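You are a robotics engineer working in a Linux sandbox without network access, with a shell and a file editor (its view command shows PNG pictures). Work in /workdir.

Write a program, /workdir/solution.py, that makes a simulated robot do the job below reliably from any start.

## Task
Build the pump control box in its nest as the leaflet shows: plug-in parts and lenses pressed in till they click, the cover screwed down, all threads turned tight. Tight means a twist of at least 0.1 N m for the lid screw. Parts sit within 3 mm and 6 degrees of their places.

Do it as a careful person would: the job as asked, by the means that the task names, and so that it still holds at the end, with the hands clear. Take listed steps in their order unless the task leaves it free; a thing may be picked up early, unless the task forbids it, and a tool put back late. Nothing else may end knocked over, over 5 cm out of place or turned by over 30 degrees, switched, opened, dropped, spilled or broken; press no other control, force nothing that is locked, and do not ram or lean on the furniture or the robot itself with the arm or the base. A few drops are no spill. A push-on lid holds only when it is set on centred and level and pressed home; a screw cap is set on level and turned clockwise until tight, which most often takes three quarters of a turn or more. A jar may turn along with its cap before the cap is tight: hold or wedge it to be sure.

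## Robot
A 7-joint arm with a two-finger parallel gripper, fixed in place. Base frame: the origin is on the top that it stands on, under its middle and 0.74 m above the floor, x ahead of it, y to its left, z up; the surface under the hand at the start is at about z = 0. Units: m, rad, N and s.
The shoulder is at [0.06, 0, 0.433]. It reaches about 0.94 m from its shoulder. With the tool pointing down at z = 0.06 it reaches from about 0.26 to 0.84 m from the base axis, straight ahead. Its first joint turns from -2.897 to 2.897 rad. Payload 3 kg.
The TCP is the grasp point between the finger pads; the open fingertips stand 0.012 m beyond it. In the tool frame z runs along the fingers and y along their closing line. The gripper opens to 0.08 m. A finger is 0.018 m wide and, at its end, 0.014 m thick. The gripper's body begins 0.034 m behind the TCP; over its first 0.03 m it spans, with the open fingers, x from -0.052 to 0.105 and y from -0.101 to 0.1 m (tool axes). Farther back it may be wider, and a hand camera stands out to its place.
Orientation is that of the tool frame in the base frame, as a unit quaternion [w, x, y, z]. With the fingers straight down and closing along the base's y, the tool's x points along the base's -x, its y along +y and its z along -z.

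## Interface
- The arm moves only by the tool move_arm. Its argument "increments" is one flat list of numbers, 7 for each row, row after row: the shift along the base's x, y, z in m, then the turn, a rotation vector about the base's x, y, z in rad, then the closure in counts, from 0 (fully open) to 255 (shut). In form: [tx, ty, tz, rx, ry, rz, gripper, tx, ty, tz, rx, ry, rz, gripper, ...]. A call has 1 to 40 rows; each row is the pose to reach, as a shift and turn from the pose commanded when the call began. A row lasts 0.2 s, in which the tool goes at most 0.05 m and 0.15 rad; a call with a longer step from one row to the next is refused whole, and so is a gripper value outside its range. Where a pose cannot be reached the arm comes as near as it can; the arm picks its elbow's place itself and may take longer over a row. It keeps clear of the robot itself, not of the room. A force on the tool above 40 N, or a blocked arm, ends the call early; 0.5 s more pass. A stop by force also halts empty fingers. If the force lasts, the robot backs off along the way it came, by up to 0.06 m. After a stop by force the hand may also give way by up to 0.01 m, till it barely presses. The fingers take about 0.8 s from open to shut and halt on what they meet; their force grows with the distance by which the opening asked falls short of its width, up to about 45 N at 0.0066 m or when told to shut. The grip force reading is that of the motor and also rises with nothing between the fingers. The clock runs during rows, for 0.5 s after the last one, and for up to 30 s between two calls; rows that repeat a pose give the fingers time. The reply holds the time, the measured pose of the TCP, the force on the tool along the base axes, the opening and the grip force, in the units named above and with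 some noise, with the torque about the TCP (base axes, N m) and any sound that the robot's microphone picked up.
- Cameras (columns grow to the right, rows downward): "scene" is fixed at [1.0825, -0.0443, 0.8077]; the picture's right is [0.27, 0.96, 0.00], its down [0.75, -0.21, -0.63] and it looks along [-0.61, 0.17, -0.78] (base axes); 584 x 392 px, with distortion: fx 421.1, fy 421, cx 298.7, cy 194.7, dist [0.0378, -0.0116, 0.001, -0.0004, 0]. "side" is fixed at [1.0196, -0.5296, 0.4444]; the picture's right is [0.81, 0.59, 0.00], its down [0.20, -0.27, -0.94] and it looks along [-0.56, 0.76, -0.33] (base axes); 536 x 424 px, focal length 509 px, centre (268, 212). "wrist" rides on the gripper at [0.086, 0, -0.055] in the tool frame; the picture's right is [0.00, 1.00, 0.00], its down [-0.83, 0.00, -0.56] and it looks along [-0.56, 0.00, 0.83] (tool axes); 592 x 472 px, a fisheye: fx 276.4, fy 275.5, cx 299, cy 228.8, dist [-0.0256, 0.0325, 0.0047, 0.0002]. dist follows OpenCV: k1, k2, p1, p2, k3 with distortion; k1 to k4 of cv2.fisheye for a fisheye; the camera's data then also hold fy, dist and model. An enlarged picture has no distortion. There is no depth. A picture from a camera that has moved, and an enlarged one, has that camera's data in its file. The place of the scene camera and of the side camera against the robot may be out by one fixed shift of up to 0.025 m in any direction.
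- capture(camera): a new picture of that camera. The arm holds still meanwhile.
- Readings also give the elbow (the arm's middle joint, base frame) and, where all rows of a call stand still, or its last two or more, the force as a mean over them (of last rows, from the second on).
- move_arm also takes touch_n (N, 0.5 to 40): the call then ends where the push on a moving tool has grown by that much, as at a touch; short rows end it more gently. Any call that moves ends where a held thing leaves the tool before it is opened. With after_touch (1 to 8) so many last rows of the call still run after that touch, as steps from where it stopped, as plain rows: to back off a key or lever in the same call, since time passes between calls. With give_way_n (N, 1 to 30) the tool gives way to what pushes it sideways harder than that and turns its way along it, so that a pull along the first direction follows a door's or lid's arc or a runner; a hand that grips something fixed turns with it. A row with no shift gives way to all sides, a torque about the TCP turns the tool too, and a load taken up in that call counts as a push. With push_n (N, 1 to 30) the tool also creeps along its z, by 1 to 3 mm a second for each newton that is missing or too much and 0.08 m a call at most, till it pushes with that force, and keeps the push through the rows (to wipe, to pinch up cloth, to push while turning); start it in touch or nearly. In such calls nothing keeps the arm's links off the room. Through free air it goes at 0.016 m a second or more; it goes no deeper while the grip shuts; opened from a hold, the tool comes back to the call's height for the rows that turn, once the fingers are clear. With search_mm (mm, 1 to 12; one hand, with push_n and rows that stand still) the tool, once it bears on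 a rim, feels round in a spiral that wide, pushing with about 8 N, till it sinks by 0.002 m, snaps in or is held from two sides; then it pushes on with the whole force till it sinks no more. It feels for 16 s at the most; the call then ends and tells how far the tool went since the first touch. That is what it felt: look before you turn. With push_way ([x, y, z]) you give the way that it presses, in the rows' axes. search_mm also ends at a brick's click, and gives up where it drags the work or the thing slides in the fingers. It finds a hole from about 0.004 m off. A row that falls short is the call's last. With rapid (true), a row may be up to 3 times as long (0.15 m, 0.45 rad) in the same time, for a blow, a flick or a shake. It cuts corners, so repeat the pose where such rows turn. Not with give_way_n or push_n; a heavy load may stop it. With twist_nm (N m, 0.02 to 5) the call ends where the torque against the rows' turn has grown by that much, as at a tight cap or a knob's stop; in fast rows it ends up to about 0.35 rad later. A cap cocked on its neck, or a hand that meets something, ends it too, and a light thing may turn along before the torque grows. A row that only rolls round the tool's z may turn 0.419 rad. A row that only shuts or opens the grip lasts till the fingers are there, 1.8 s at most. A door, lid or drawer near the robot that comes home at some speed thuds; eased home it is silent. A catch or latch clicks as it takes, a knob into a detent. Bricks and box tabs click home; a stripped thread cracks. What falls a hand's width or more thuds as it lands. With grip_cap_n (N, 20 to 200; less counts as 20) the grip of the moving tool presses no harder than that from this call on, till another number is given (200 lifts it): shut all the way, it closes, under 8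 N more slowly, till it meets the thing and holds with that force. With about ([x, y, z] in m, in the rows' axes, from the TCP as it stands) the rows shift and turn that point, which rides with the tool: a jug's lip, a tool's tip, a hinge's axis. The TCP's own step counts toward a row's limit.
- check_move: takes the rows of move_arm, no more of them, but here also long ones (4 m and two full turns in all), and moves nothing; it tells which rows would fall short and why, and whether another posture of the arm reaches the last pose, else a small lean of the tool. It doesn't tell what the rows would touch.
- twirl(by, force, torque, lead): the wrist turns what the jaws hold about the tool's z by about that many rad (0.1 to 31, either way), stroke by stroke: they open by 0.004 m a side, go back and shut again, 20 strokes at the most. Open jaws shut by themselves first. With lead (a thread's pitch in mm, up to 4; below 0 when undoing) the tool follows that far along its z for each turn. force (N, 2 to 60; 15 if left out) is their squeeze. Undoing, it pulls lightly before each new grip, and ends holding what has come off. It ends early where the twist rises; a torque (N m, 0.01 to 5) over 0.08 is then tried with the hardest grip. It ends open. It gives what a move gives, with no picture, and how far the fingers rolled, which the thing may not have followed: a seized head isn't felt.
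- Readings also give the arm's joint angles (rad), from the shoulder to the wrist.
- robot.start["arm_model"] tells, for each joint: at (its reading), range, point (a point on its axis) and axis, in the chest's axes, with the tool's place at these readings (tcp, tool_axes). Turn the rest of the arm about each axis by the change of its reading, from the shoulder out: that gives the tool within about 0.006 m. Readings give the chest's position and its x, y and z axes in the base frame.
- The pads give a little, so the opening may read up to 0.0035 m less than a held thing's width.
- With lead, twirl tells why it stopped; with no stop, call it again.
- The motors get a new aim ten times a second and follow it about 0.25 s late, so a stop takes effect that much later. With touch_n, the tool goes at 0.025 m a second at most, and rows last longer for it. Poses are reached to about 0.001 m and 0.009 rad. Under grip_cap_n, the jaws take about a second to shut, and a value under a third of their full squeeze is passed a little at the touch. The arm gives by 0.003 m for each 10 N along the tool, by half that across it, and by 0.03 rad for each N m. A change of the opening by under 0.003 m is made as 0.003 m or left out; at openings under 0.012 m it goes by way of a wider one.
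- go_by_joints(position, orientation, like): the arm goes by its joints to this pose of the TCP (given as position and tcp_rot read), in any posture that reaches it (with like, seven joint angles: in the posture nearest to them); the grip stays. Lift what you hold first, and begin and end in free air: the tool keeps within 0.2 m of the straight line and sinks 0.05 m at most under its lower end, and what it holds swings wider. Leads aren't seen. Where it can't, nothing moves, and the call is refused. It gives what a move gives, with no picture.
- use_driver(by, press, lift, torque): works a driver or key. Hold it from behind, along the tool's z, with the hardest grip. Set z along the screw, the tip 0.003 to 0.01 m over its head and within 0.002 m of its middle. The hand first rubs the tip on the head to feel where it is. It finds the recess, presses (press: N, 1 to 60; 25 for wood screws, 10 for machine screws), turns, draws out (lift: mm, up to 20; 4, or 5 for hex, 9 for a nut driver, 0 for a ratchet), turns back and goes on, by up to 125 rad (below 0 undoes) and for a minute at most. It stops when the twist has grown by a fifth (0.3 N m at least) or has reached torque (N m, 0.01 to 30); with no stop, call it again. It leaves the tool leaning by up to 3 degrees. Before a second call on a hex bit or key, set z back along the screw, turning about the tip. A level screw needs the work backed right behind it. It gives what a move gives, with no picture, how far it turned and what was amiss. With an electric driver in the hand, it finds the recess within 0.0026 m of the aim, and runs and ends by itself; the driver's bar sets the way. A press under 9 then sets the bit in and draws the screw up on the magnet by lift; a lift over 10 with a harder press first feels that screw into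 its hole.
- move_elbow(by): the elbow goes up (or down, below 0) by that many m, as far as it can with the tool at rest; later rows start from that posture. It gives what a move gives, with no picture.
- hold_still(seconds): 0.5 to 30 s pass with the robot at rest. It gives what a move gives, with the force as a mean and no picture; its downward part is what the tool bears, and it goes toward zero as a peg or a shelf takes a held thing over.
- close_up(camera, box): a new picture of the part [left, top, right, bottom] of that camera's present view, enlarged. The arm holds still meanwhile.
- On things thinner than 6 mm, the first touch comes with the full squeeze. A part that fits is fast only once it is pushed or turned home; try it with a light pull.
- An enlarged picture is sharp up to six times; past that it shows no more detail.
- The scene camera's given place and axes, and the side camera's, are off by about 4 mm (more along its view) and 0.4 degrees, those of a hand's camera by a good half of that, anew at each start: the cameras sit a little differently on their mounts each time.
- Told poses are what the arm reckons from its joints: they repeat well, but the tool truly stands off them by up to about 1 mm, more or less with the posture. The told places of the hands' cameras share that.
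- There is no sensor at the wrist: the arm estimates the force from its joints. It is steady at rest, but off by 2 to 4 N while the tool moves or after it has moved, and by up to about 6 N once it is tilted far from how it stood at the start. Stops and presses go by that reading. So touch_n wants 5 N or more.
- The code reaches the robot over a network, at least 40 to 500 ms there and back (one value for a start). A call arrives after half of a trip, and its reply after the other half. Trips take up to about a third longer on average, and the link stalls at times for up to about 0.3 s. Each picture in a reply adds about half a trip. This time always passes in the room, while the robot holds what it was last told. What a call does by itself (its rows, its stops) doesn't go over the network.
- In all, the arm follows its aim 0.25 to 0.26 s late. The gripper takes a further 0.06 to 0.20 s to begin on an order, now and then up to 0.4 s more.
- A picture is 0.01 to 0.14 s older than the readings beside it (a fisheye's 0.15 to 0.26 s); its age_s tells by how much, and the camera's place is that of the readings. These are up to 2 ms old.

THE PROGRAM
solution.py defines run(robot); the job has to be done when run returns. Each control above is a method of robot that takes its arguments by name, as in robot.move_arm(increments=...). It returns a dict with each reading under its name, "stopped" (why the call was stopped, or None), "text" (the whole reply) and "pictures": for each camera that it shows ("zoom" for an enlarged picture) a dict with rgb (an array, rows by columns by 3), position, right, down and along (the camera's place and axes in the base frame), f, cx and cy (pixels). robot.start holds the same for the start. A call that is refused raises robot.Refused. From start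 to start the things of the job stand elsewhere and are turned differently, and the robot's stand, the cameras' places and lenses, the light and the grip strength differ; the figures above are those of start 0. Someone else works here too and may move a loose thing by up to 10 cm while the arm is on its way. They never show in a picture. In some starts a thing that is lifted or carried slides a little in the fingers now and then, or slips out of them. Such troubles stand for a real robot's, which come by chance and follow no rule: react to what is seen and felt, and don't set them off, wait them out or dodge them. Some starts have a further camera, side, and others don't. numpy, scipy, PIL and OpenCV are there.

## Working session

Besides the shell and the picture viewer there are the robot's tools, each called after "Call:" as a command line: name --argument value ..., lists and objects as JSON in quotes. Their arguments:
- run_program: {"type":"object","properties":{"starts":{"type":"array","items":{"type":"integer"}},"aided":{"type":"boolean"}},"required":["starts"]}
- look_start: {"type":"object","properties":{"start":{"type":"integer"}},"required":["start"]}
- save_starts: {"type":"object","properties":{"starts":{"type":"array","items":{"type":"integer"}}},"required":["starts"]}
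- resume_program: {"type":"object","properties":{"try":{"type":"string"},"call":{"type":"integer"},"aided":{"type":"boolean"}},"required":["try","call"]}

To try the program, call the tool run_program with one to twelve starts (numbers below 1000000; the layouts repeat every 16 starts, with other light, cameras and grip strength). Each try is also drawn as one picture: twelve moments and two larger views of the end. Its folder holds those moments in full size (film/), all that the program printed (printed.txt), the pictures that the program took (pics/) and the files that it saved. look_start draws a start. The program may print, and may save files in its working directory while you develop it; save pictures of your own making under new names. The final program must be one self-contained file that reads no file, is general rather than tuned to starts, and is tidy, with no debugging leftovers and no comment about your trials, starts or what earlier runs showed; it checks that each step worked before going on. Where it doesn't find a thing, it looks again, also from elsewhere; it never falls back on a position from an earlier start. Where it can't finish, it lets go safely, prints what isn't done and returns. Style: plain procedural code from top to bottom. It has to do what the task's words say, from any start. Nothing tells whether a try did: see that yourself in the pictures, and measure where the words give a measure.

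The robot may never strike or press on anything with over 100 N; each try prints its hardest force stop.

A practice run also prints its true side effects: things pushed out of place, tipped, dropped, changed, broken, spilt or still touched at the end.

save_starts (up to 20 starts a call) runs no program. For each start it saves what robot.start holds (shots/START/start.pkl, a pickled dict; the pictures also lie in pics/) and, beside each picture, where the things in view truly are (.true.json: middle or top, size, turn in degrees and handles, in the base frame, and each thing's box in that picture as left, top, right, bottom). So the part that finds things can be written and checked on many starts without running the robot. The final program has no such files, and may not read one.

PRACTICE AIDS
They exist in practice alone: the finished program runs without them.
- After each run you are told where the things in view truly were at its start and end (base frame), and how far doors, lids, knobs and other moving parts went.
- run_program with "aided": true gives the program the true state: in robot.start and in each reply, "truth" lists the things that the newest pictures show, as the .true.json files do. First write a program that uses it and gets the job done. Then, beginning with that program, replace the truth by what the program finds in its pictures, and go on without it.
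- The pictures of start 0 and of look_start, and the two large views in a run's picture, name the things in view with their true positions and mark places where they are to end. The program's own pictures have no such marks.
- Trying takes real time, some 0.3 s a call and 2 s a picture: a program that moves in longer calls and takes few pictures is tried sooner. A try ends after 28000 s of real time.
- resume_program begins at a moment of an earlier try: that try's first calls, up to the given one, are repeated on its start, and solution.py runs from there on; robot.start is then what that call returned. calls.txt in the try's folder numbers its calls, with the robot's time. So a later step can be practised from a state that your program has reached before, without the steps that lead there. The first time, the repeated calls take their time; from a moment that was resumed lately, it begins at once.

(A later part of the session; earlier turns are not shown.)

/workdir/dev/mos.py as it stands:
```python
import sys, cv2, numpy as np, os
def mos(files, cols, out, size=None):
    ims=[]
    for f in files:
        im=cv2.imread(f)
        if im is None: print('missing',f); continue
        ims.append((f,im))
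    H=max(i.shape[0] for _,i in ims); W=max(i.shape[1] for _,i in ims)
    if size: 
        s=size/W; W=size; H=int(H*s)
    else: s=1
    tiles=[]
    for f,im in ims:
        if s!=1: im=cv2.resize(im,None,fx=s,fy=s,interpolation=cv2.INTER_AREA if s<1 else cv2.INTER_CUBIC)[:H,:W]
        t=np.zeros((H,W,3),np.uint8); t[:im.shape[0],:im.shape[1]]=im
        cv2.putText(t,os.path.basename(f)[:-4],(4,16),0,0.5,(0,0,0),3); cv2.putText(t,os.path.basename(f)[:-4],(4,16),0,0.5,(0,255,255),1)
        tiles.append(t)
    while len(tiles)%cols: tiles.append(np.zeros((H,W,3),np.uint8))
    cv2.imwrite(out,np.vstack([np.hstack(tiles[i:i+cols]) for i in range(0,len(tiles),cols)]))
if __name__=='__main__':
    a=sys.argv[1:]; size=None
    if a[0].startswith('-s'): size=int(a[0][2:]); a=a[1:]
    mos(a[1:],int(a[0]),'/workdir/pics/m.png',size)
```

Call:
run_program --starts '[1,2,3,4,5,6,7,8,9,10,11,12]' --aided true

```text
start 1: the program ran to its end; ended at 43 s after 50 calls; force stops 0; side effects: none; picture: runs/018_start1/film.png
truly, at the start (base frame, m): cable grommet middle [0.322, -0.048, 0.009], turned -58.0 degrees; cable grommet middle [0.276, -0.046, 0.009], turned -36.0 degrees; cable grommet middle [0.291, 0.029, 0.009], turned -1.0 degrees; control board middle [0.383, 0.078, 0.014], turned -39.0 degrees; control box cover middle [0.245, 0.284, 0.029], turned -37.0 degrees; mains plug middle [0.609, -0.278, 0.013], turned -3.0 degrees; motor plug middle [0.448, -0.347, 0.013], turned -40.0 degrees; sensor plug middle [0.597, -0.476, 0.013], turned -50.0 degrees; fuse carrier middle [0.561, -0.494, 0.012], turned -87.0 degrees; fuse carrier middle [0.709, -0.452, 0.012], turned -59.0 degrees; motor relay middle [0.438, -0.283, 0.018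], turned -38.0 degrees; program module middle [0.5, -0.336, 0.016], turned -25.0 degrees; plug-in capacitor middle [0.732, -0.244, 0.022], turned -75.0 degrees; green lamp lens middle [0.654, -0.23, 0.014], turned -45.0 degrees; red lamp lens middle [0.686, -0.262, 0.014], turned -45.0 degrees; lid screw middle [0.718, -0.293, 0.016], turned -45.0 degrees
truly, at the end (base frame, m): cable grommet middle [0.322, -0.048, 0.009], turned -58.0 degrees; cable grommet middle [0.276, -0.046, 0.009], turned -36.0 degrees; cable grommet middle [0.291, 0.029, 0.009], turned -1.0 degrees; control board middle [0.383, 0.078, 0.014], turned -39.0 degrees; control box cover middle [0.245, 0.284, 0.029], turned -37.0 degrees; mains plug middle [0.609, -0.278, 0.013], turned -3.0 degrees; motor plug middle [0.448, -0.347, 0.013], turned -40.0 degrees; sensor plug middle [0.597, -0.476, 0.013], turned -50.0 degrees; fuse carrier middle [0.561, -0.494, 0.012], turned -87.0 degrees; fuse carrier middle [0.709, -0.452, 0.012], turned -59.0 degrees; motor relay middle [0.438, -0.283, 0.018], turned -38.0 degrees; program module middle [0.5, -0.336, 0.016], turned -25.0 degrees; plug-in capacitor middle [0.732, -0.244, 0.022], turned -75.0 degrees; green lamp lens middle [0.654, -0.23, 0.014], turned -45.0 degrees; red lamp lens middle [0.686, -0.262, 0.014], turned -45.0 degrees; lid screw middle [0.718, -0.293, 0.016], turned -45.0 degrees

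start 2: the program ran to its end; ended at 47 s after 50 calls; force stops 0; side effects: none; picture: runs/018_start2/film.png
truly, at the start (base frame, m): cable grommet middle [0.401, 0.135, 0.009], turned -35.0 degrees; cable grommet middle [0.255, 0.172, 0.009], turned 11.0 degrees; cable grommet middle [0.191, 0.127, 0.009], turned -12.0 degrees; control board middle [0.232, 0.275, 0.014], turned 0.0 degrees; control box cover middle [0.008, 0.404, 0.029], turned 12.0 degrees; mains plug middle [0.611, 0.164, 0.013], turned -24.0 degrees; motor plug middle [0.668, 0.192, 0.013], turned 26.0 degrees; sensor plug middle [0.628, 0.05, 0.013], turned -16.0 degrees; fuse carrier middle [0.684, 0.123, 0.012], turned 16.0 degrees; fuse carrier middle [0.844, 0.099, 0.012], turned 18.0 degrees; motor relay middle [0.607, 0.252, 0.018], turned -11.0 degrees; program module middle [0.614, 0.124, 0.016], turned 9.0 degrees; plug-in capacitor middle [0.76, 0.23, 0.022], turned -16.0 degrees; green lamp lens middle [0.625, 0.3, 0.014], turned 0.0 degrees; red lamp lens middle [0.67, 0.3, 0.014], turned 0.0 degrees; lid screw middle [0.715, 0.3, 0.016], turned 0.0 degrees
truly, at the end (base frame, m): cable grommet middle [0.401, 0.135, 0.009], turned -35.0 degrees; cable grommet middle [0.255, 0.172, 0.009], turned 11.0 degrees; cable grommet middle [0.191, 0.127, 0.009], turned -12.0 degrees; control board middle [0.232, 0.275, 0.014], turned 0.0 degrees; control box cover middle [0.008, 0.404, 0.029], turned 12.0 degrees; mains plug middle [0.611, 0.164, 0.013], turned -24.0 degrees; motor plug middle [0.668, 0.192, 0.013], turned 26.0 degrees; sensor plug middle [0.628, 0.05, 0.013], turned -16.0 degrees; fuse carrier middle [0.684, 0.123, 0.012], turned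 16.0 degrees; fuse carrier middle [0.844, 0.099, 0.012], turned 18.0 degrees; motor relay middle [0.607, 0.252, 0.018], turned -11.0 degrees; program module middle [0.614, 0.124, 0.016], turned 9.0 degrees; plug-in capacitor middle [0.76, 0.23, 0.022], turned -16.0 degrees; green lamp lens middle [0.625, 0.3, 0.014], turned 0.0 degrees; red lamp lens middle [0.67, 0.3, 0.014], turned 0.0 degrees; lid screw middle [0.715, 0.3, 0.016], turned 0.0 degrees

start 3: the program ran to its end; ended at 52 s after 49 calls; force stops 0; side effects: none; picture: runs/018_start3/film.png
truly, at the start (base frame, m): cable grommet middle [0.331, 0.12, 0.009], turned -1.0 degrees; cable grommet middle [0.262, 0.087, 0.009], turned -30.0 degrees; cable grommet middle [0.222, 0.139, 0.009], turned -12.0 degrees; control board middle [0.212, 0.284, 0.014], turned -11.0 degrees; control box cover middle [-0.023, 0.39, 0.029], turned 24.0 degrees; mains plug middle [0.648, 0.156, 0.013], turned -4.0 degrees; motor plug middle [0.624, 0.107, 0.013], turned -19.0 degrees; sensor plug middle [0.751, 0.213, 0.013], turned 6.0 degrees; fuse carrier middle [0.724, 0.13, 0.012], turned -35.0 degrees; fuse carrier middle [0.851, 0.092, 0.012], turned 39.0 degrees; motor relay middle [0.628, 0.258, 0.018], turned -24.0 degrees; program module middle [0.699, 0.247, 0.016], turned 33.0 degrees; plug-in capacitor middle [0.782, 0.128, 0.022], turned -25.0 degrees; green lamp lens middle [0.625, 0.3, 0.014], turned 0.0 degrees; red lamp lens middle [0.67, 0.3, 0.014], turned 0.0 degrees; lid screw middle [0.715, 0.3, 0.016], turned 0.0 degrees
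truly, at the end (base frame, m): cable grommet middle [0.331, 0.12, 0.009], turned -1.0 degrees; cable grommet middle [0.262, 0.087, 0.009], turned -30.0 degrees; cable grommet middle [0.222, 0.139, 0.009], turned -12.0 degrees; control board middle [0.212, 0.284, 0.014], turned -11.0 degrees; control box cover middle [-0.023, 0.39, 0.029], turned 24.0 degrees; mains plug middle [0.648, 0.156, 0.013], turned -4.0 degrees; motor plug middle [0.624, 0.107, 0.013], turned -19.0 degrees; sensor plug middle [0.751, 0.213, 0.013], turned 6.0 degrees; fuse carrier middle [0.724, 0.13, 0.012], turned -35.0 degrees; fuse carrier middle [0.851, 0.092, 0.012], turned 39.0 degrees; motor relay middle [0.628, 0.258, 0.018], turned -24.0 degrees; program module middle [0.699, 0.247, 0.016], turned 33.0 degrees; plug-in capacitor middle [0.782, 0.128, 0.022], turned -25.0 degrees; green lamp lens middle [0.625, 0.3, 0.014], turned 0.0 degrees; red lamp lens middle [0.67, 0.3, 0.014], turned 0.0 degrees; lid screw middle [0.715, 0.3, 0.016], turned 0.0 degrees

start 4: the program ran to its end; ended at 51 s after 48 calls; force stops 0; side effects: none; picture: runs/018_start4/film.png
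truly, at the start (base frame, m): cable grommet middle [0.383, 0.137, 0.009], turned -7.0 degrees; cable grommet middle [0.233, 0.204, 0.009], turned 1.0 degrees; cable grommet middle [0.171, 0.149, 0.009], turned -26.0 degrees; control board middle [0.213, 0.302, 0.014], turned 0.0 degrees; control box cover middle [-0.033, 0.328, 0.029], turned -39.0 degrees; mains plug middle [0.607, 0.259, 0.013], turned 16.0 degrees; motor plug middle [0.573, 0.069, 0.013], turned -8.0 degrees; sensor plug middle [0.752, 0.187, 0.013], turned -44.0 degrees; fuse carrier middle [0.681, 0.197, 0.012], turned -10.0 degrees; fuse carrier middle [0.825, 0.125, 0.012], turned -4.0 degrees; motor relay middle [0.657, 0.346, 0.018], turned -21.0 degrees; program module middle [0.727, 0.328, 0.016], turned -6.0 degrees; plug-in capacitor middle [0.657, 0.119, 0.022], turned -16.0 degrees; green lamp lens middle [0.625, 0.3, 0.014], turned 0.0 degrees; red lamp lens middle [0.67, 0.3, 0.014], turned 0.0 degrees; lid screw middle [0.715, 0.3, 0.016], turned 0.0 degrees
truly, at the end (base frame, m): cable grommet middle [0.383, 0.137, 0.009], turned -7.0 degrees; cable grommet middle [0.233, 0.204, 0.009], turned 1.0 degrees; cable grommet middle [0.171, 0.149, 0.009], turned -26.0 degrees; control board middle [0.213, 0.302, 0.014], turned 0.0 degrees; control box cover middle [-0.033, 0.328, 0.029], turned -39.0 degrees; mains plug middle [0.607, 0.259, 0.013], turned 16.0 degrees; motor plug middle [0.573, 0.069, 0.013], turned -8.0 degrees; sensor plug middle [0.752, 0.187, 0.013], turned -44.0 degrees; fuse carrier middle [0.681, 0.197, 0.012], turned -10.0 degrees; fuse carrier middle [0.825, 0.125, 0.012], turned -4.0 degrees; motor relay middle [0.657, 0.346, 0.018], turned -21.0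 degrees; program module middle [0.727, 0.328, 0.016], turned -6.0 degrees; plug-in capacitor middle [0.657, 0.119, 0.022], turned -16.0 degrees; green lamp lens middle [0.625, 0.3, 0.014], turned 0.0 degrees; red lamp lens middle [0.67, 0.3, 0.014], turned 0.0 degrees; lid screw middle [0.715, 0.3, 0.016], turned 0.0 degrees

start 5: the program ran to its end; ended at 56 s after 50 calls; force stops 0; side effects: none; picture: runs/018_start5/film.png
truly, at the start (base frame, m): cable grommet middle [0.355, 0.112, 0.009], turned -39.0 degrees; cable grommet middle [0.215, 0.258, 0.009], turned 2.0 degrees; cable grommet middle [0.238, 0.21, 0.009], turned 13.0 degrees; control board middle [0.227, 0.343, 0.014], turned 2.0 degrees; control box cover middle [-0.011, 0.399, 0.029], turned -5.0 degrees; mains plug middle [0.666, 0.2, 0.013], turned 28.0 degrees; motor plug middle [0.547, 0.114, 0.013], turned -41.0 degrees; sensor plug middle [0.675, 0.252, 0.013], turned 30.0 degrees; fuse carrier middle [0.788, 0.209, 0.012], turned -33.0 degrees; fuse carrier middle [0.87, 0.163, 0.012], turned 25.0 degrees; motor relay middle [0.61, 0.253, 0.018], turned -20.0 degrees; program module middle [0.725, 0.238, 0.016], turned -18.0 degrees; plug-in capacitor middle [0.628, 0.139, 0.022], turned 24.0 degrees; green lamp lens middle [0.625, 0.3, 0.014], turned 0.0 degrees; red lamp lens middle [0.67, 0.3, 0.014], turned 0.0 degrees; lid screw middle [0.715, 0.3, 0.016], turned 0.0 degrees
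truly, at the end (base frame, m): cable grommet middle [0.355, 0.112, 0.009], turned -39.0 degrees; cable grommet middle [0.215, 0.258, 0.009], turned 2.0 degrees; cable grommet middle [0.238, 0.21, 0.009], turned 13.0 degrees; control board middle [0.227, 0.343, 0.014], turned 2.0 degrees; control box cover middle [-0.011, 0.399, 0.029], turned -5.0 degrees; mains plug middle [0.666, 0.2, 0.013], turned 28.0 degrees; motor plug middle [0.547, 0.114, 0.013], turned -41.0 degrees; sensor plug middle [0.675, 0.252, 0.013], turned 30.0 degrees; fuse carrier middle [0.788, 0.209, 0.012], turned -33.0 degrees; fuse carrier middle [0.87, 0.163, 0.012], turned 25.0 degrees; motor relay middle [0.61, 0.253, 0.018], turned -20.0 degrees; program module middle [0.725, 0.238, 0.016], turned -18.0 degrees; plug-in capacitor middle [0.628, 0.139, 0.022], turned 24.0 degrees; green lamp lens middle [0.625, 0.3, 0.014], turned 0.0 degrees; red lamp lens middle [0.67, 0.3, 0.014], turned 0.0 degrees; lid screw middle [0.715, 0.3, 0.016], turned 0.0 degrees

start 6: the program ran to its end; ended at 49 s after 50 calls; force stops 0; side effects: none; picture: runs/018_start6/film.png
truly, at the start (base frame, m): cable grommet middle [0.336, 0.089, 0.009], turned 22.0 degrees; cable grommet middle [0.247, 0.167, 0.009], turned -6.0 degrees; cable grommet middle [0.17, 0.181, 0.009], turned 17.0 degrees; control board middle [0.209, 0.278, 0.014], turned 8.0 degrees; control box cover middle [-0.031, 0.375, 0.029], turned 18.0 degrees; mains plug middle [0.529, 0.07, 0.013], turned 38.0 degrees; motor plug middle [0.674, 0.083, 0.013], turned 29.0 degrees; sensor plug middle [0.75, 0.098, 0.013], turned 24.0 degrees; fuse carrier middle [0.832, 0.102, 0.012], turned -35.0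 degrees; fuse carrier middle [0.827, 0.149, 0.012], turned -15.0 degrees; motor relay middle [0.622, 0.225, 0.018], turned 3.0 degrees; program module middle [0.699, 0.359, 0.016], turned 34.0 degrees; plug-in capacitor middle [0.629, 0.127, 0.022], turned 0.0 degrees; green lamp lens middle [0.625, 0.3, 0.014], turned -3.0 degrees; red lamp lens middle [0.67, 0.3, 0.014], turned 0.0 degrees; lid screw middle [0.715, 0.3, 0.016], turned 0.0 degrees
truly, at the end (base frame, m): cable grommet middle [0.336, 0.089, 0.009], turned 22.0 degrees; cable grommet middle [0.247, 0.167, 0.009], turned -6.0 degrees; cable grommet middle [0.17, 0.181, 0.009], turned 17.0 degrees; control board middle [0.209, 0.278, 0.014], turned 8.0 degrees; control box cover middle [-0.031, 0.375, 0.029], turned 18.0 degrees; mains plug middle [0.529, 0.07, 0.013], turned 38.0 degrees; motor plug middle [0.674, 0.083, 0.013], turned 29.0 degrees; sensor plug middle [0.75, 0.098, 0.013], turned 24.0 degrees; fuse carrier middle [0.832, 0.102, 0.012], turned -35.0 degrees; fuse carrier middle [0.827, 0.149, 0.012], turned -15.0 degrees; motor relay middle [0.622, 0.225, 0.018], turned 3.0 degrees; program module middle [0.699, 0.359, 0.016], turned 34.0 degrees; plug-in capacitor middle [0.629, 0.127, 0.022], turned 0.0 degrees; green lamp lens middle [0.625, 0.3, 0.014], turned -3.0 degrees; red lamp lens middle [0.67, 0.3, 0.014], turned 0.0 degrees; lid screw middle [0.715, 0.3, 0.016], turned 0.0 degrees

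start 7: the program ran to its end; ended at 45 s after 50 calls; force stops 0; side effects: none; picture: runs/018_start7/film.png
truly, at the start (base frame, m): cable grommet middle [0.335, 0.146, 0.009], turned -10.0 degrees; cable grommet middle [0.318, 0.102, 0.009], turned 12.0 degrees; cable grommet middle [0.228, 0.086, 0.009], turned 21.0 degrees; control board middle [0.214, 0.299, 0.014], turned 2.0 degrees; control box cover middle [-0.01, 0.375, 0.029], turned -21.0 degrees; mains plug middle [0.604, 0.132, 0.013], turned 14.0 degrees; motor plug middle [0.673, 0.167, 0.013], turned -10.0 degrees; sensor plug middle [0.751, 0.143, 0.013], turned -2.0 degrees; fuse carrier middle [0.824, 0.158, 0.012], turned -21.0 degrees; fuse carrier middle [0.74, 0.173, 0.012], turned 11.0 degrees; motor relay middle [0.544, 0.112, 0.018], turned 24.0 degrees; program module middle [0.684, 0.24, 0.016], turned -19.0 degrees; plug-in capacitor middle [0.781, 0.247, 0.022], turned -32.0 degrees; green lamp lens middle [0.625, 0.3, 0.014], turned 0.0 degrees; red lamp lens middle [0.67, 0.3, 0.014], turned 0.0 degrees; lid screw middle [0.715, 0.3, 0.016], turned 0.0 degrees
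truly, at the end (base frame, m): cable grommet middle [0.335, 0.146, 0.009], turned -10.0 degrees; cable grommet middle [0.318, 0.102, 0.009], turned 12.0 degrees; cable grommet middle [0.228, 0.086, 0.009], turned 21.0 degrees; control board middle [0.214, 0.299, 0.014], turned 2.0 degrees; control box cover middle [-0.01, 0.375, 0.029], turned -21.0 degrees; mains plug middle [0.604, 0.132, 0.013], turned 14.0 degrees; motor plug middle [0.673, 0.167, 0.013], turned -10.0 degrees; sensor plug middle [0.751, 0.143, 0.013], turned -2.0 degrees; fuse carrier middle [0.824, 0.158, 0.012], turned -21.0 degrees; fuse carrier middle [0.74, 0.173, 0.012], turned 11.0 degrees; motor relay middle [0.544, 0.112, 0.018], turned 24.0 degrees; program module middle [0.684, 0.24, 0.016], turned -19.0 degrees; plug-in capacitor middle [0.781, 0.247, 0.022], turned -32.0 degrees; green lamp lens middle [0.625, 0.3, 0.014], turned 0.0 degrees; red lamp lens middle [0.67, 0.3, 0.014], turned 0.0 degrees; lid screw middle [0.715, 0.3, 0.016], turned 0.0 degrees

start 8: the program ran to its end; ended at 47 s after 51 calls; force stops 0; side effects: none; picture: runs/018_start8/film.png
truly, at the start (base frame, m): cable grommet middle [0.293, -0.174, 0.009], turned -65.0 degrees; cable grommet middle [0.248, -0.069, 0.009], turned -49.0 degrees; cable grommet middle [0.255, 0.043, 0.009], turned -3.0 degrees; control board middle [0.364, 0.073, 0.014], turned -52.0 degrees; control box cover middle [0.261, 0.265, 0.029], turned -41.0 degrees; mains plug middle [0.507, -0.338, 0.013], turned -34.0 degrees; motor plug middle [0.551, -0.365, 0.013], turned -30.0 degrees; sensor plug middle [0.734, -0.363, 0.013], turned -23.0 degrees; fuse carrier middle [0.629, -0.459, 0.012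], turned -88.0 degrees; fuse carrier middle [0.719, -0.414, 0.012], turned -9.0 degrees; motor relay middle [0.478, -0.292, 0.018], turned -43.0 degrees; program module middle [0.647, -0.302, 0.016], turned -25.0 degrees; plug-in capacitor middle [0.711, -0.204, 0.022], turned -32.0 degrees; green lamp lens middle [0.654, -0.23, 0.014], turned -45.0 degrees; red lamp lens middle [0.686, -0.261, 0.014], turned -45.0 degrees; lid screw middle [0.718, -0.293, 0.016], turned -45.0 degrees
truly, at the end (base frame, m): cable grommet middle [0.293, -0.174, 0.009], turned -65.0 degrees; cable grommet middle [0.248, -0.069, 0.009], turned -49.0 degrees; cable grommet middle [0.255, 0.043, 0.009], turned -3.0 degrees; control board middle [0.364, 0.073, 0.014], turned -52.0 degrees; control box cover middle [0.261, 0.265, 0.029], turned -41.0 degrees; mains plug middle [0.507, -0.338, 0.013], turned -34.0 degrees; motor plug middle [0.551, -0.365, 0.013], turned -30.0 degrees; sensor plug middle [0.734, -0.363, 0.013], turned -23.0 degrees; fuse carrier middle [0.629, -0.459, 0.012], turned -88.0 degrees; fuse carrier middle [0.719, -0.414, 0.012], turned -9.0 degrees; motor relay middle [0.478, -0.292, 0.018], turned -43.0 degrees; program module middle [0.647, -0.302, 0.016], turned -25.0 degrees; plug-in capacitor middle [0.711, -0.204, 0.022], turned -32.0 degrees; green lamp lens middle [0.654, -0.23, 0.014], turned -45.0 degrees; red lamp lens middle [0.686, -0.261, 0.014], turned -45.0 degrees; lid screw middle [0.718, -0.293, 0.016], turned -45.0 degrees

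start 9: the program ran to its end; ended at 44 s after 50 calls; force stops 0; side effects: none; picture: runs/018_start9/film.png
truly, at the start (base frame, m): cable grommet middle [0.268, 0.185, 0.009], turned -31.0 degrees; cable grommet middle [0.327, 0.115, 0.009], turned -20.0 degrees; cable grommet middle [0.213, 0.103, 0.009], turned -8.0 degrees; control board middle [0.201, 0.287, 0.014], turned -12.0 degrees; control box cover middle [-0.012, 0.269, 0.029], turned 7.0 degrees; mains plug middle [0.647, 0.182, 0.013], turned -17.0 degrees; motor plug middle [0.586, 0.055, 0.013], turned -30.0 degrees; sensor plug middle [0.74, 0.264, 0.013], turned -3.0 degrees; fuse carrier middle [0.721, 0.134, 0.012], turned -24.0 degrees; fuse carrier middle [0.845, 0.185, 0.012], turned 18.0 degrees; motor relay middle [0.622, 0.231, 0.018], turned 7.0 degrees; program module middle [0.742, 0.232, 0.016], turned 1.0 degrees; plug-in capacitor middle [0.789, 0.357, 0.022], turned 6.0 degrees; green lamp lens middle [0.625, 0.3, 0.014], turned 0.0 degrees; red lamp lens middle [0.67, 0.3, 0.014], turned 0.0 degrees; lid screw middle [0.715, 0.3, 0.016], turned 0.0 degrees
truly, at the end (base frame, m): cable grommet middle [0.268, 0.185, 0.009], turned -31.0 degrees; cable grommet middle [0.327, 0.115, 0.009], turned -20.0 degrees; cable grommet middle [0.213, 0.103, 0.009], turned -8.0 degrees; control board middle [0.201, 0.287, 0.014], turned -12.0 degrees; control box cover middle [-0.012, 0.269, 0.029], turned 7.0 degrees; mains plug middle [0.647, 0.182, 0.013], turned -17.0 degrees; motor plug middle [0.586, 0.055, 0.013], turned -30.0 degrees; sensor plug middle [0.74, 0.264, 0.013], turned -3.0 degrees; fuse carrier middle [0.721, 0.134, 0.012], turned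 -24.0 degrees; fuse carrier middle [0.845, 0.185, 0.012], turned 18.0 degrees; motor relay middle [0.622, 0.231, 0.018], turned 7.0 degrees; program module middle [0.742, 0.232, 0.016], turned 1.0 degrees; plug-in capacitor middle [0.789, 0.357, 0.022], turned 6.0 degrees; green lamp lens middle [0.625, 0.3, 0.014], turned 0.0 degrees; red lamp lens middle [0.67, 0.3, 0.014], turned 0.0 degrees; lid screw middle [0.715, 0.3, 0.016], turned 0.0 degrees

start 10: the program ran to its end; ended at 45 s after 49 calls; force stops 0; side effects: none; picture: runs/018_start10/film.png
truly, at the start (base frame, m): cable grommet middle [0.337, 0.103, 0.009], turned 12.0 degrees; cable grommet middle [0.208, 0.143, 0.009], turned -31.0 degrees; cable grommet middle [0.194, 0.09, 0.009], turned 24.0 degrees; control board middle [0.212, 0.276, 0.014], turned 8.0 degrees; control box cover middle [-0.038, 0.345, 0.029], turned 11.0 degrees; mains plug middle [0.517, 0.142, 0.013], turned 12.0 degrees; motor plug middle [0.584, 0.067, 0.013], turned 26.0 degrees; sensor plug middle [0.636, 0.12, 0.013], turned 31.0 degrees; fuse carrier middle [0.739, 0.101, 0.012], turned -38.0 degrees; fuse carrier middle [0.87, 0.184, 0.012], turned -24.0 degrees; motor relay middle [0.61, 0.234, 0.018], turned -26.0 degrees; program module middle [0.684, 0.149, 0.016], turned 19.0 degrees; plug-in capacitor middle [0.793, 0.352, 0.022], turned -8.0 degrees; green lamp lens middle [0.625, 0.3, 0.014], turned 0.0 degrees; red lamp lens middle [0.67, 0.3, 0.014], turned 0.0 degrees; lid screw middle [0.715, 0.3, 0.016], turned 0.0 degrees
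truly, at the end (base frame, m): cable grommet middle [0.337, 0.103, 0.009], turned 12.0 degrees; cable grommet middle [0.208, 0.143, 0.009], turned -31.0 degrees; cable grommet middle [0.194, 0.09, 0.009], turned 24.0 degrees; control board middle [0.212, 0.276, 0.014], turned 8.0 degrees; control box cover middle [-0.038, 0.345, 0.029], turned 11.0 degrees; mains plug middle [0.517, 0.142, 0.013], turned 12.0 degrees; motor plug middle [0.584, 0.067, 0.013], turned 26.0 degrees; sensor plug middle [0.636, 0.12, 0.013], turned 31.0 degrees; fuse carrier middle [0.739, 0.101, 0.012], turned -38.0 degrees; fuse carrier middle [0.87, 0.184, 0.012], turned -24.0 degrees; motor relay middle [0.61, 0.234, 0.018], turned -26.0 degrees; program module middle [0.684, 0.149, 0.016], turned 19.0 degrees; plug-in capacitor middle [0.793, 0.352, 0.022], turned -8.0 degrees; green lamp lens middle [0.625, 0.3, 0.014], turned 0.0 degrees; red lamp lens middle [0.67, 0.3, 0.014], turned 0.0 degrees; lid screw middle [0.715, 0.3, 0.016], turned 0.0 degrees

start 11: the program ran to its end; ended at 54 s after 50 calls; force stops 0; side effects: none; picture: runs/018_start11/film.png
truly, at the start (base frame, m): cable grommet middle [0.281, 0.125, 0.009], turned -25.0 degrees; cable grommet middle [0.237, 0.062, 0.009], turned -19.0 degrees; cable grommet middle [0.18, 0.093, 0.009], turned -25.0 degrees; control board middle [0.222, 0.303, 0.014], turned -1.0 degrees; control box cover middle [-0.008, 0.364, 0.029], turned 18.0 degrees; mains plug middle [0.606, 0.155, 0.013], turned -20.0 degrees; motor plug middle [0.636, 0.258, 0.013], turned 20.0 degrees; sensor plug middle [0.712, 0.139, 0.013], turned -22.0 degrees; fuse carrier middle [0.72, 0.232, 0.012], turned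 20.0 degrees; fuse carrier middle [0.804, 0.193, 0.012], turned -23.0 degrees; motor relay middle [0.569, 0.114, 0.018], turned -22.0 degrees; program module middle [0.671, 0.178, 0.016], turned -15.0 degrees; plug-in capacitor middle [0.729, 0.346, 0.022], turned 35.0 degrees; green lamp lens middle [0.625, 0.3, 0.014], turned 0.0 degrees; red lamp lens middle [0.67, 0.3, 0.014], turned 0.0 degrees; lid screw middle [0.715, 0.3, 0.016], turned 0.0 degrees
truly, at the end (base frame, m): cable grommet middle [0.281, 0.125, 0.009], turned -25.0 degrees; cable grommet middle [0.237, 0.062, 0.009], turned -19.0 degrees; cable grommet middle [0.18, 0.093, 0.009], turned -25.0 degrees; control board middle [0.222, 0.303, 0.014], turned -1.0 degrees; control box cover middle [-0.008, 0.364, 0.029], turned 18.0 degrees; mains plug middle [0.606, 0.155, 0.013], turned -20.0 degrees; motor plug middle [0.636, 0.258, 0.013], turned 20.0 degrees; sensor plug middle [0.712, 0.139, 0.013], turned -22.0 degrees; fuse carrier middle [0.72, 0.232, 0.012], turned 20.0 degrees; fuse carrier middle [0.804, 0.193, 0.012], turned -23.0 degrees; motor relay middle [0.569, 0.114, 0.018], turned -22.0 degrees; program module middle [0.671, 0.178, 0.016], turned -15.0 degrees; plug-in capacitor middle [0.729, 0.346, 0.022], turned 35.0 degrees; green lamp lens middle [0.625, 0.3, 0.014], turned 0.0 degrees; red lamp lens middle [0.67, 0.3, 0.014], turned 0.0 degrees; lid screw middle [0.715, 0.3, 0.016], turned 0.0 degrees

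start 12: the program ran to its end; ended at 63 s after 50 calls; force stops 0; side effects: none; picture: runs/018_start12/film.png
truly, at the start (base frame, m): cable grommet middle [0.351, 0.127, 0.009], turned -4.0 degrees; cable grommet middle [0.234, 0.156, 0.009], turned 20.0 degrees; cable grommet middle [0.274, 0.081, 0.009], turned 10.0 degrees; control board middle [0.212, 0.284, 0.014], turned -9.0 degrees; control box cover middle [-0.009, 0.318, 0.029], turned 12.0 degrees; mains plug middle [0.565, 0.071, 0.013], turned 17.0 degrees; motor plug middle [0.616, 0.056, 0.013], turned 0.0 degrees; sensor plug middle [0.709, 0.215, 0.013], turned -27.0 degrees; fuse carrier middle [0.714, 0.068, 0.012], turned -19.0 degrees; fuse carrier middle [0.864, 0.174, 0.012], turned -7.0 degrees; motor relay middle [0.626, 0.144, 0.018], turned 31.0 degrees; program module middle [0.613, 0.235, 0.016], turned -15.0 degrees; plug-in capacitor middle [0.757, 0.12, 0.022], turned -24.0 degrees; green lamp lens middle [0.625, 0.3, 0.014], turned 0.0 degrees; red lamp lens middle [0.671, 0.3, 0.014], turned 1.0 degrees; lid screw middle [0.715, 0.3, 0.016], turned 0.0 degrees
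truly, at the end (base frame, m): cable grommet middle [0.351, 0.127, 0.009], turned -4.0 degrees; cable grommet middle [0.234, 0.156, 0.009], turned 20.0 degrees; cable grommet middle [0.274, 0.081, 0.009], turned 10.0 degrees; control board middle [0.212, 0.284, 0.014], turned -9.0 degrees; control box cover middle [-0.009, 0.318, 0.029], turned 12.0 degrees; mains plug middle [0.565, 0.071, 0.013], turned 17.0 degrees; motor plug middle [0.616, 0.056, 0.013], turned 0.0 degrees; sensor plug middle [0.709, 0.215, 0.013], turned -27.0 degrees; fuse carrier middle [0.714, 0.068, 0.012], turned -19.0 degrees; fuse carrier middle [0.864, 0.174, 0.012], turned -7.0 degrees; motor relay middle [0.626, 0.144, 0.018], turned 31.0 degrees; program module middle [0.613, 0.235, 0.016], turned -15.0 degrees; plug-in capacitor middle [0.757, 0.12, 0.022], turned -24.0 degrees; green lamp lens middle [0.625, 0.3, 0.014], turned 0.0 degrees; red lamp lens middle [0.671, 0.3, 0.014], turned 1.0 degrees; lid screw middle [0.715, 0.3, 0.016], turned 0.0 degrees
```

Call:
run_program --starts '[13,14,15]' --aided true

```text
start 13: the program ran to its end; ended at 72 s after 50 calls; force stops 0; side effects: none; picture: runs/019_start13/film.png
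truly, at the start (base frame, m): cable grommet middle [0.291, 0.109, 0.009], turned 29.0 degrees; cable grommet middle [0.336, 0.127, 0.009], turned -12.0 degrees; cable grommet middle [0.204, 0.1, 0.009], turned 41.0 degrees; control board middle [0.203, 0.305, 0.014], turned -2.0 degrees; control box cover middle [-0.039, 0.303, 0.029], turned 26.0 degrees; mains plug middle [0.537, 0.075, 0.013], turned -1.0 degrees; motor plug middle [0.596, 0.091, 0.013], turned -14.0 degrees; sensor plug middle [0.671, 0.263, 0.013], turned 32.0 degrees; fuse carrier middle [0.701, 0.052, 0.012], turned 26.0 degrees; fuse carrier middle [0.878, 0.187, 0.012], turned 8.0 degrees; motor relay middle [0.606, 0.355, 0.018], turned 13.0 degrees; program module middle [0.73, 0.352, 0.016], turned 17.0 degrees; plug-in capacitor middle [0.776, 0.148, 0.022], turned 0.0 degrees; green lamp lens middle [0.625, 0.3, 0.014], turned 0.0 degrees; red lamp lens middle [0.67, 0.3, 0.014], turned 0.0 degrees; lid screw middle [0.715, 0.3, 0.016], turned 0.0 degrees
truly, at the end (base frame, m): cable grommet middle [0.291, 0.109, 0.009], turned 29.0 degrees; cable grommet middle [0.336, 0.127, 0.009], turned -12.0 degrees; cable grommet middle [0.204, 0.1, 0.009], turned 41.0 degrees; control board middle [0.203, 0.305, 0.014], turned -2.0 degrees; control box cover middle [-0.039, 0.303, 0.029], turned 26.0 degrees; mains plug middle [0.537, 0.075, 0.013], turned -1.0 degrees; motor plug middle [0.596, 0.091, 0.013], turned -14.0 degrees; sensor plug middle [0.671, 0.263, 0.013], turned 32.0 degrees; fuse carrier middle [0.701, 0.052, 0.012], turned 26.0 degrees; fuse carrier middle [0.878, 0.187, 0.012], turned 8.0 degrees; motor relay middle [0.606, 0.355, 0.018], turned 13.0 degrees;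 program module middle [0.73, 0.352, 0.016], turned 17.0 degrees; plug-in capacitor middle [0.776, 0.148, 0.022], turned 0.0 degrees; green lamp lens middle [0.625, 0.3, 0.014], turned 0.0 degrees; red lamp lens middle [0.67, 0.3, 0.014], turned 0.0 degrees; lid screw middle [0.715, 0.3, 0.016], turned 0.0 degrees

start 14: the program ran to its end; ended at 44 s after 49 calls; force stops 0; side effects: none; picture: runs/019_start14/film.png
truly, at the start (base frame, m): cable grommet middle [0.24, -0.146, 0.009], turned -32.0 degrees; cable grommet middle [0.217, 0.048, 0.009], turned -56.0 degrees; cable grommet middle [0.357, 0.094, 0.009], turned -13.0 degrees; control board middle [0.245, 0.14, 0.014], turned -43.0 degrees; control box cover middle [0.137, 0.33, 0.029], turned -60.0 degrees; mains plug middle [0.489, -0.251, 0.013], turned -34.0 degrees; motor plug middle [0.554, -0.179, 0.013], turned -54.0 degrees; sensor plug middle [0.481, -0.311, 0.013], turned -55.0 degrees; fuse carrier middle [0.664, -0.3, 0.012], turned -76.0 degrees; fuse carrier middle [0.711, -0.419, 0.012], turned -35.0 degrees; motor relay middle [0.377, -0.211, 0.018], turned -65.0 degrees; program module middle [0.539, -0.215, 0.016], turned -20.0 degrees; plug-in capacitor middle [0.535, -0.343, 0.022], turned -42.0 degrees; green lamp lens middle [0.583, -0.159, 0.014], turned -45.0 degrees; red lamp lens middle [0.615, -0.191, 0.014], turned -45.0 degrees; lid screw middle [0.647, -0.222, 0.016], turned -45.0 degrees
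truly, at the end (base frame, m): cable grommet middle [0.24, -0.146, 0.009], turned -32.0 degrees; cable grommet middle [0.217, 0.048, 0.009], turned -56.0 degrees; cable grommet middle [0.357, 0.094, 0.009], turned -13.0 degrees; control board middle [0.245, 0.14, 0.014], turned -43.0 degrees; control box cover middle [0.137, 0.33, 0.029], turned -60.0 degrees; mains plug middle [0.489, -0.251, 0.013], turned -34.0 degrees; motor plug middle [0.554, -0.179, 0.013], turned -54.0 degrees; sensor plug middle [0.481, -0.311, 0.013], turned -55.0 degrees; fuse carrier middle [0.664, -0.3, 0.012], turned -76.0 degrees; fuse carrier middle [0.711, -0.419, 0.012], turned -35.0 degrees; motor relay middle [0.377, -0.211, 0.018], turned -65.0 degrees; program module middle [0.539, -0.215, 0.016], turned -20.0 degrees; plug-in capacitor middle [0.535, -0.343, 0.022], turned -42.0 degrees; green lamp lens middle [0.583, -0.159, 0.014], turned -45.0 degrees; red lamp lens middle [0.615, -0.191, 0.014], turned -45.0 degrees; lid screw middle [0.647, -0.222, 0.016], turned -45.0 degrees

start 15: the program ran to its end; ended at 50 s after 54 calls; force stops 0; side effects: none; picture: runs/019_start15/film.png
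truly, at the start (base frame, m): cable grommet middle [0.281, -0.086, 0.009], turned -33.0 degrees; cable grommet middle [0.23, -0.057, 0.009], turned -58.0 degrees; cable grommet middle [0.227, 0.022, 0.009], turned -45.0 degrees; control board middle [0.338, 0.077, 0.014], turned -36.0 degrees; control box cover middle [0.23, 0.266, 0.029], turned -50.0 degrees; mains plug middle [0.404, -0.299, 0.013], turned -48.0 degrees; motor plug middle [0.451, -0.371, 0.013], turned -50.0 degrees; sensor plug middle [0.637, -0.36, 0.013], turned -52.0 degrees; fuse carrier middle [0.667, -0.504, 0.012], turned -72.0 degrees; fuse carrier middle [0.607, -0.462, 0.012], turned -40.0 degrees; motor relay middle [0.606, -0.272, 0.018], turned -43.0 degrees; program module middle [0.768, -0.24, 0.016], turned -9.0 degrees; plug-in capacitor middle [0.714, -0.367, 0.022], turned -41.0 degrees; green lamp lens middle [0.654, -0.23, 0.014], turned -45.0 degrees; red lamp lens middle [0.686, -0.261, 0.014], turned -45.0 degrees; lid screw middle [0.718, -0.293, 0.016], turned -45.0 degrees
truly, at the end (base frame, m): cable grommet middle [0.281, -0.086, 0.009], turned -33.0 degrees; cable grommet middle [0.23, -0.057, 0.009], turned -58.0 degrees; cable grommet middle [0.227, 0.022, 0.009], turned -45.0 degrees; control board middle [0.338, 0.077, 0.014], turned -36.0 degrees; control box cover middle [0.23, 0.266, 0.029], turned -50.0 degrees; mains plug middle [0.404, -0.299, 0.013], turned -48.0 degrees; motor plug middle [0.451, -0.371, 0.013], turned -50.0 degrees; sensor plug middle [0.637, -0.36, 0.013], turned -52.0 degrees; fuse carrier middle [0.667, -0.504, 0.012], turned -72.0 degrees; fuse carrier middle [0.607, -0.462, 0.012], turned -40.0 degrees; motor relay middle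 [0.606, -0.272, 0.018], turned -43.0 degrees; program module middle [0.768, -0.24, 0.016], turned -9.0 degrees; plug-in capacitor middle [0.714, -0.367, 0.022], turned -41.0 degrees; green lamp lens middle [0.654, -0.23, 0.014], turned -45.0 degrees; red lamp lens middle [0.686, -0.261, 0.014], turned -45.0 degrees; lid screw middle [0.718, -0.293, 0.016], turned -45.0 degrees
```

```bash
cd /workdir && mkdir -p data && ln -sfn ../runs/017_start0 data/0 && for s in 1 2 3 4 5 6 7 8 9 10 11 12; do ln -sfn ../runs/018_start$s data/$s; done; for s in 13 14 15; do ln -sfn ../runs/019_start$s data/$s; done; ls data/0/; du -sh runs; df -h /workdir | tail -1; python3 dev/mos.py -s500 3 data/0/sw?.png data/0/st[0-6].png data/0/leaf.png
```

```text
cal0.pkl
cal0.png
cal1.pkl
cal1.png
cal2.pkl
cal2.png
cal3.pkl
cal3.png
calls.txt
drv5.pkl
drv5.png
drv6.pkl
drv6.png
film
film.png
leaf.pkl
leaf.png
pics
printed.txt
solution.py
st0.pkl
st0.png
st1.pkl
st1.png
st2.pkl
st2.png
st3.pkl
st3.png
st4.pkl
st4.png
st5.pkl
st5.png
st6.pkl
st6.png
sw0.pkl
sw0.png
sw1.pkl
sw1.png
sw2.pkl
sw2.png
sw3.pkl
sw3.png
truth.pkl
z1_cable-grommet_252.pkl
z1_cable-grommet_252.png
z2_cable-grommet_177.pkl
z2_cable-grommet_177.png
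z4_green-lamp-lens_625.pkl
z4_green-lamp-lens_625.png
z4_mains-plug_649.pkl
z4_mains-plug_649.png
z4_motor-plug_575.pkl
z4_motor-plug_575.png
z4_motor-relay_637.pkl
z4_motor-relay_637.png
z4_program-module_576.pkl
z4_program-module_576.png
z5_fuse-carrier_792.pkl
z5_fuse-carrier_792.png
z5_fuse-carrier_860.pkl
z5_fuse-carrier_860.png
z5_lid-screw_715.pkl
z5_lid-screw_715.png
z5_plug-in-capacitor_727.pkl
z5_plug-in-capacitor_727.png
z5_sensor-plug_754.pkl
z5_sensor-plug_754.png
z6_red-lamp-lens_670.pkl
z6_red-lamp-lens_670.png
1.6G	runs
/dev/vda        252G  3.0G   79G   4% /
```

View /workdir/pics/m.png

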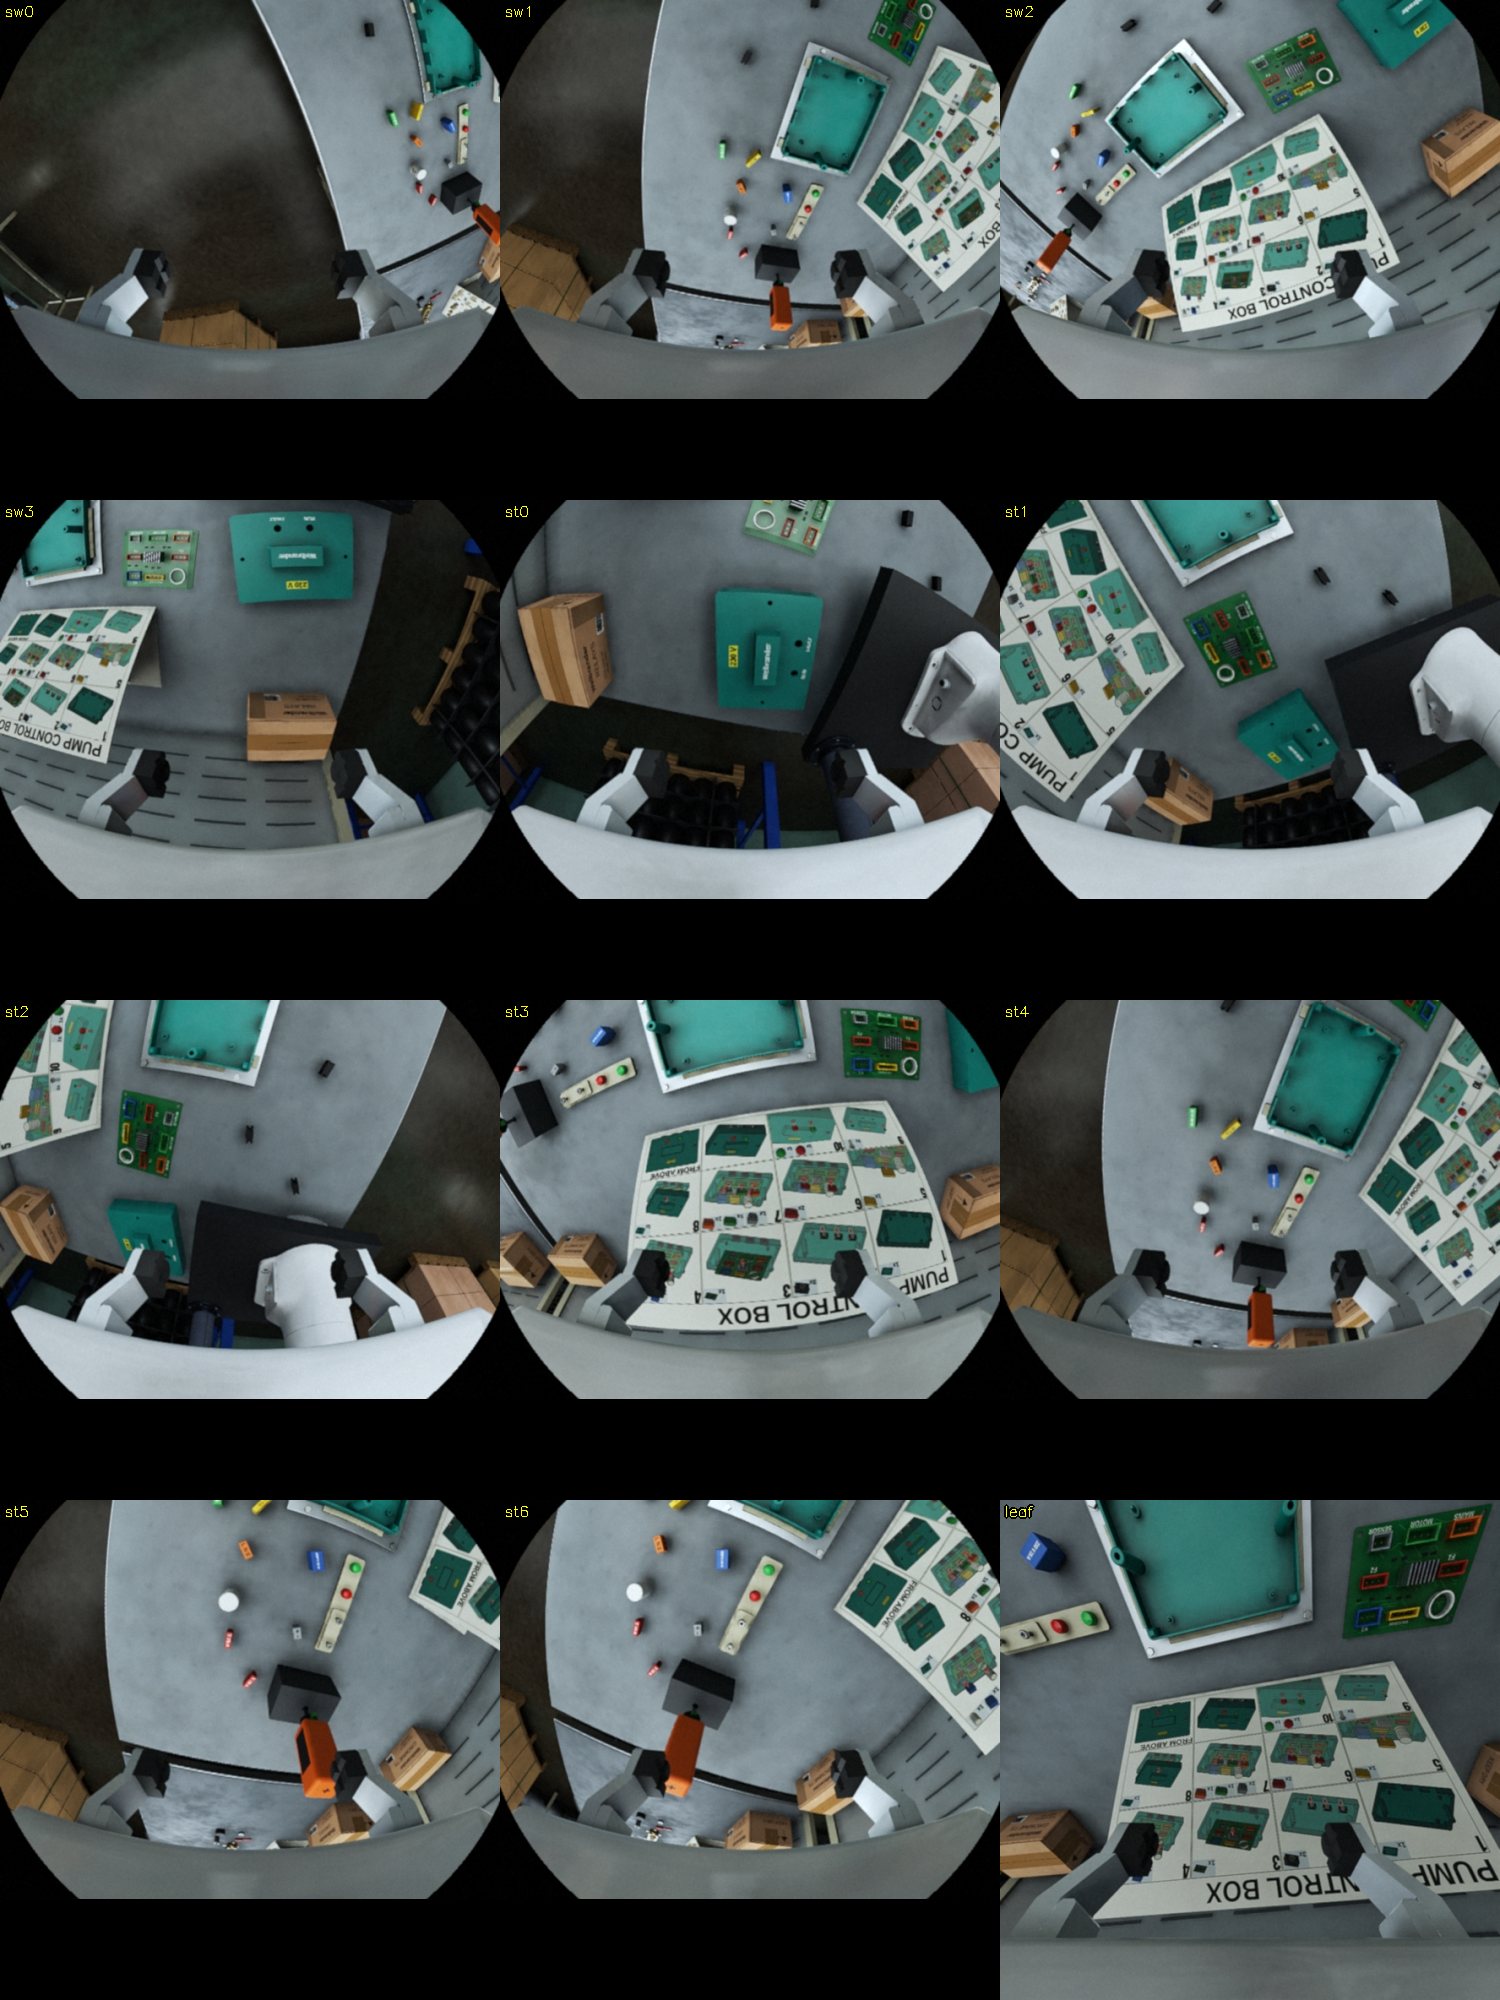

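```bash
cd /workdir && python3 dev/mos.py -s440 4 $(for s in $(seq 0 15); do echo data/$s/st4.png; done)
```

```text
(no output)
```

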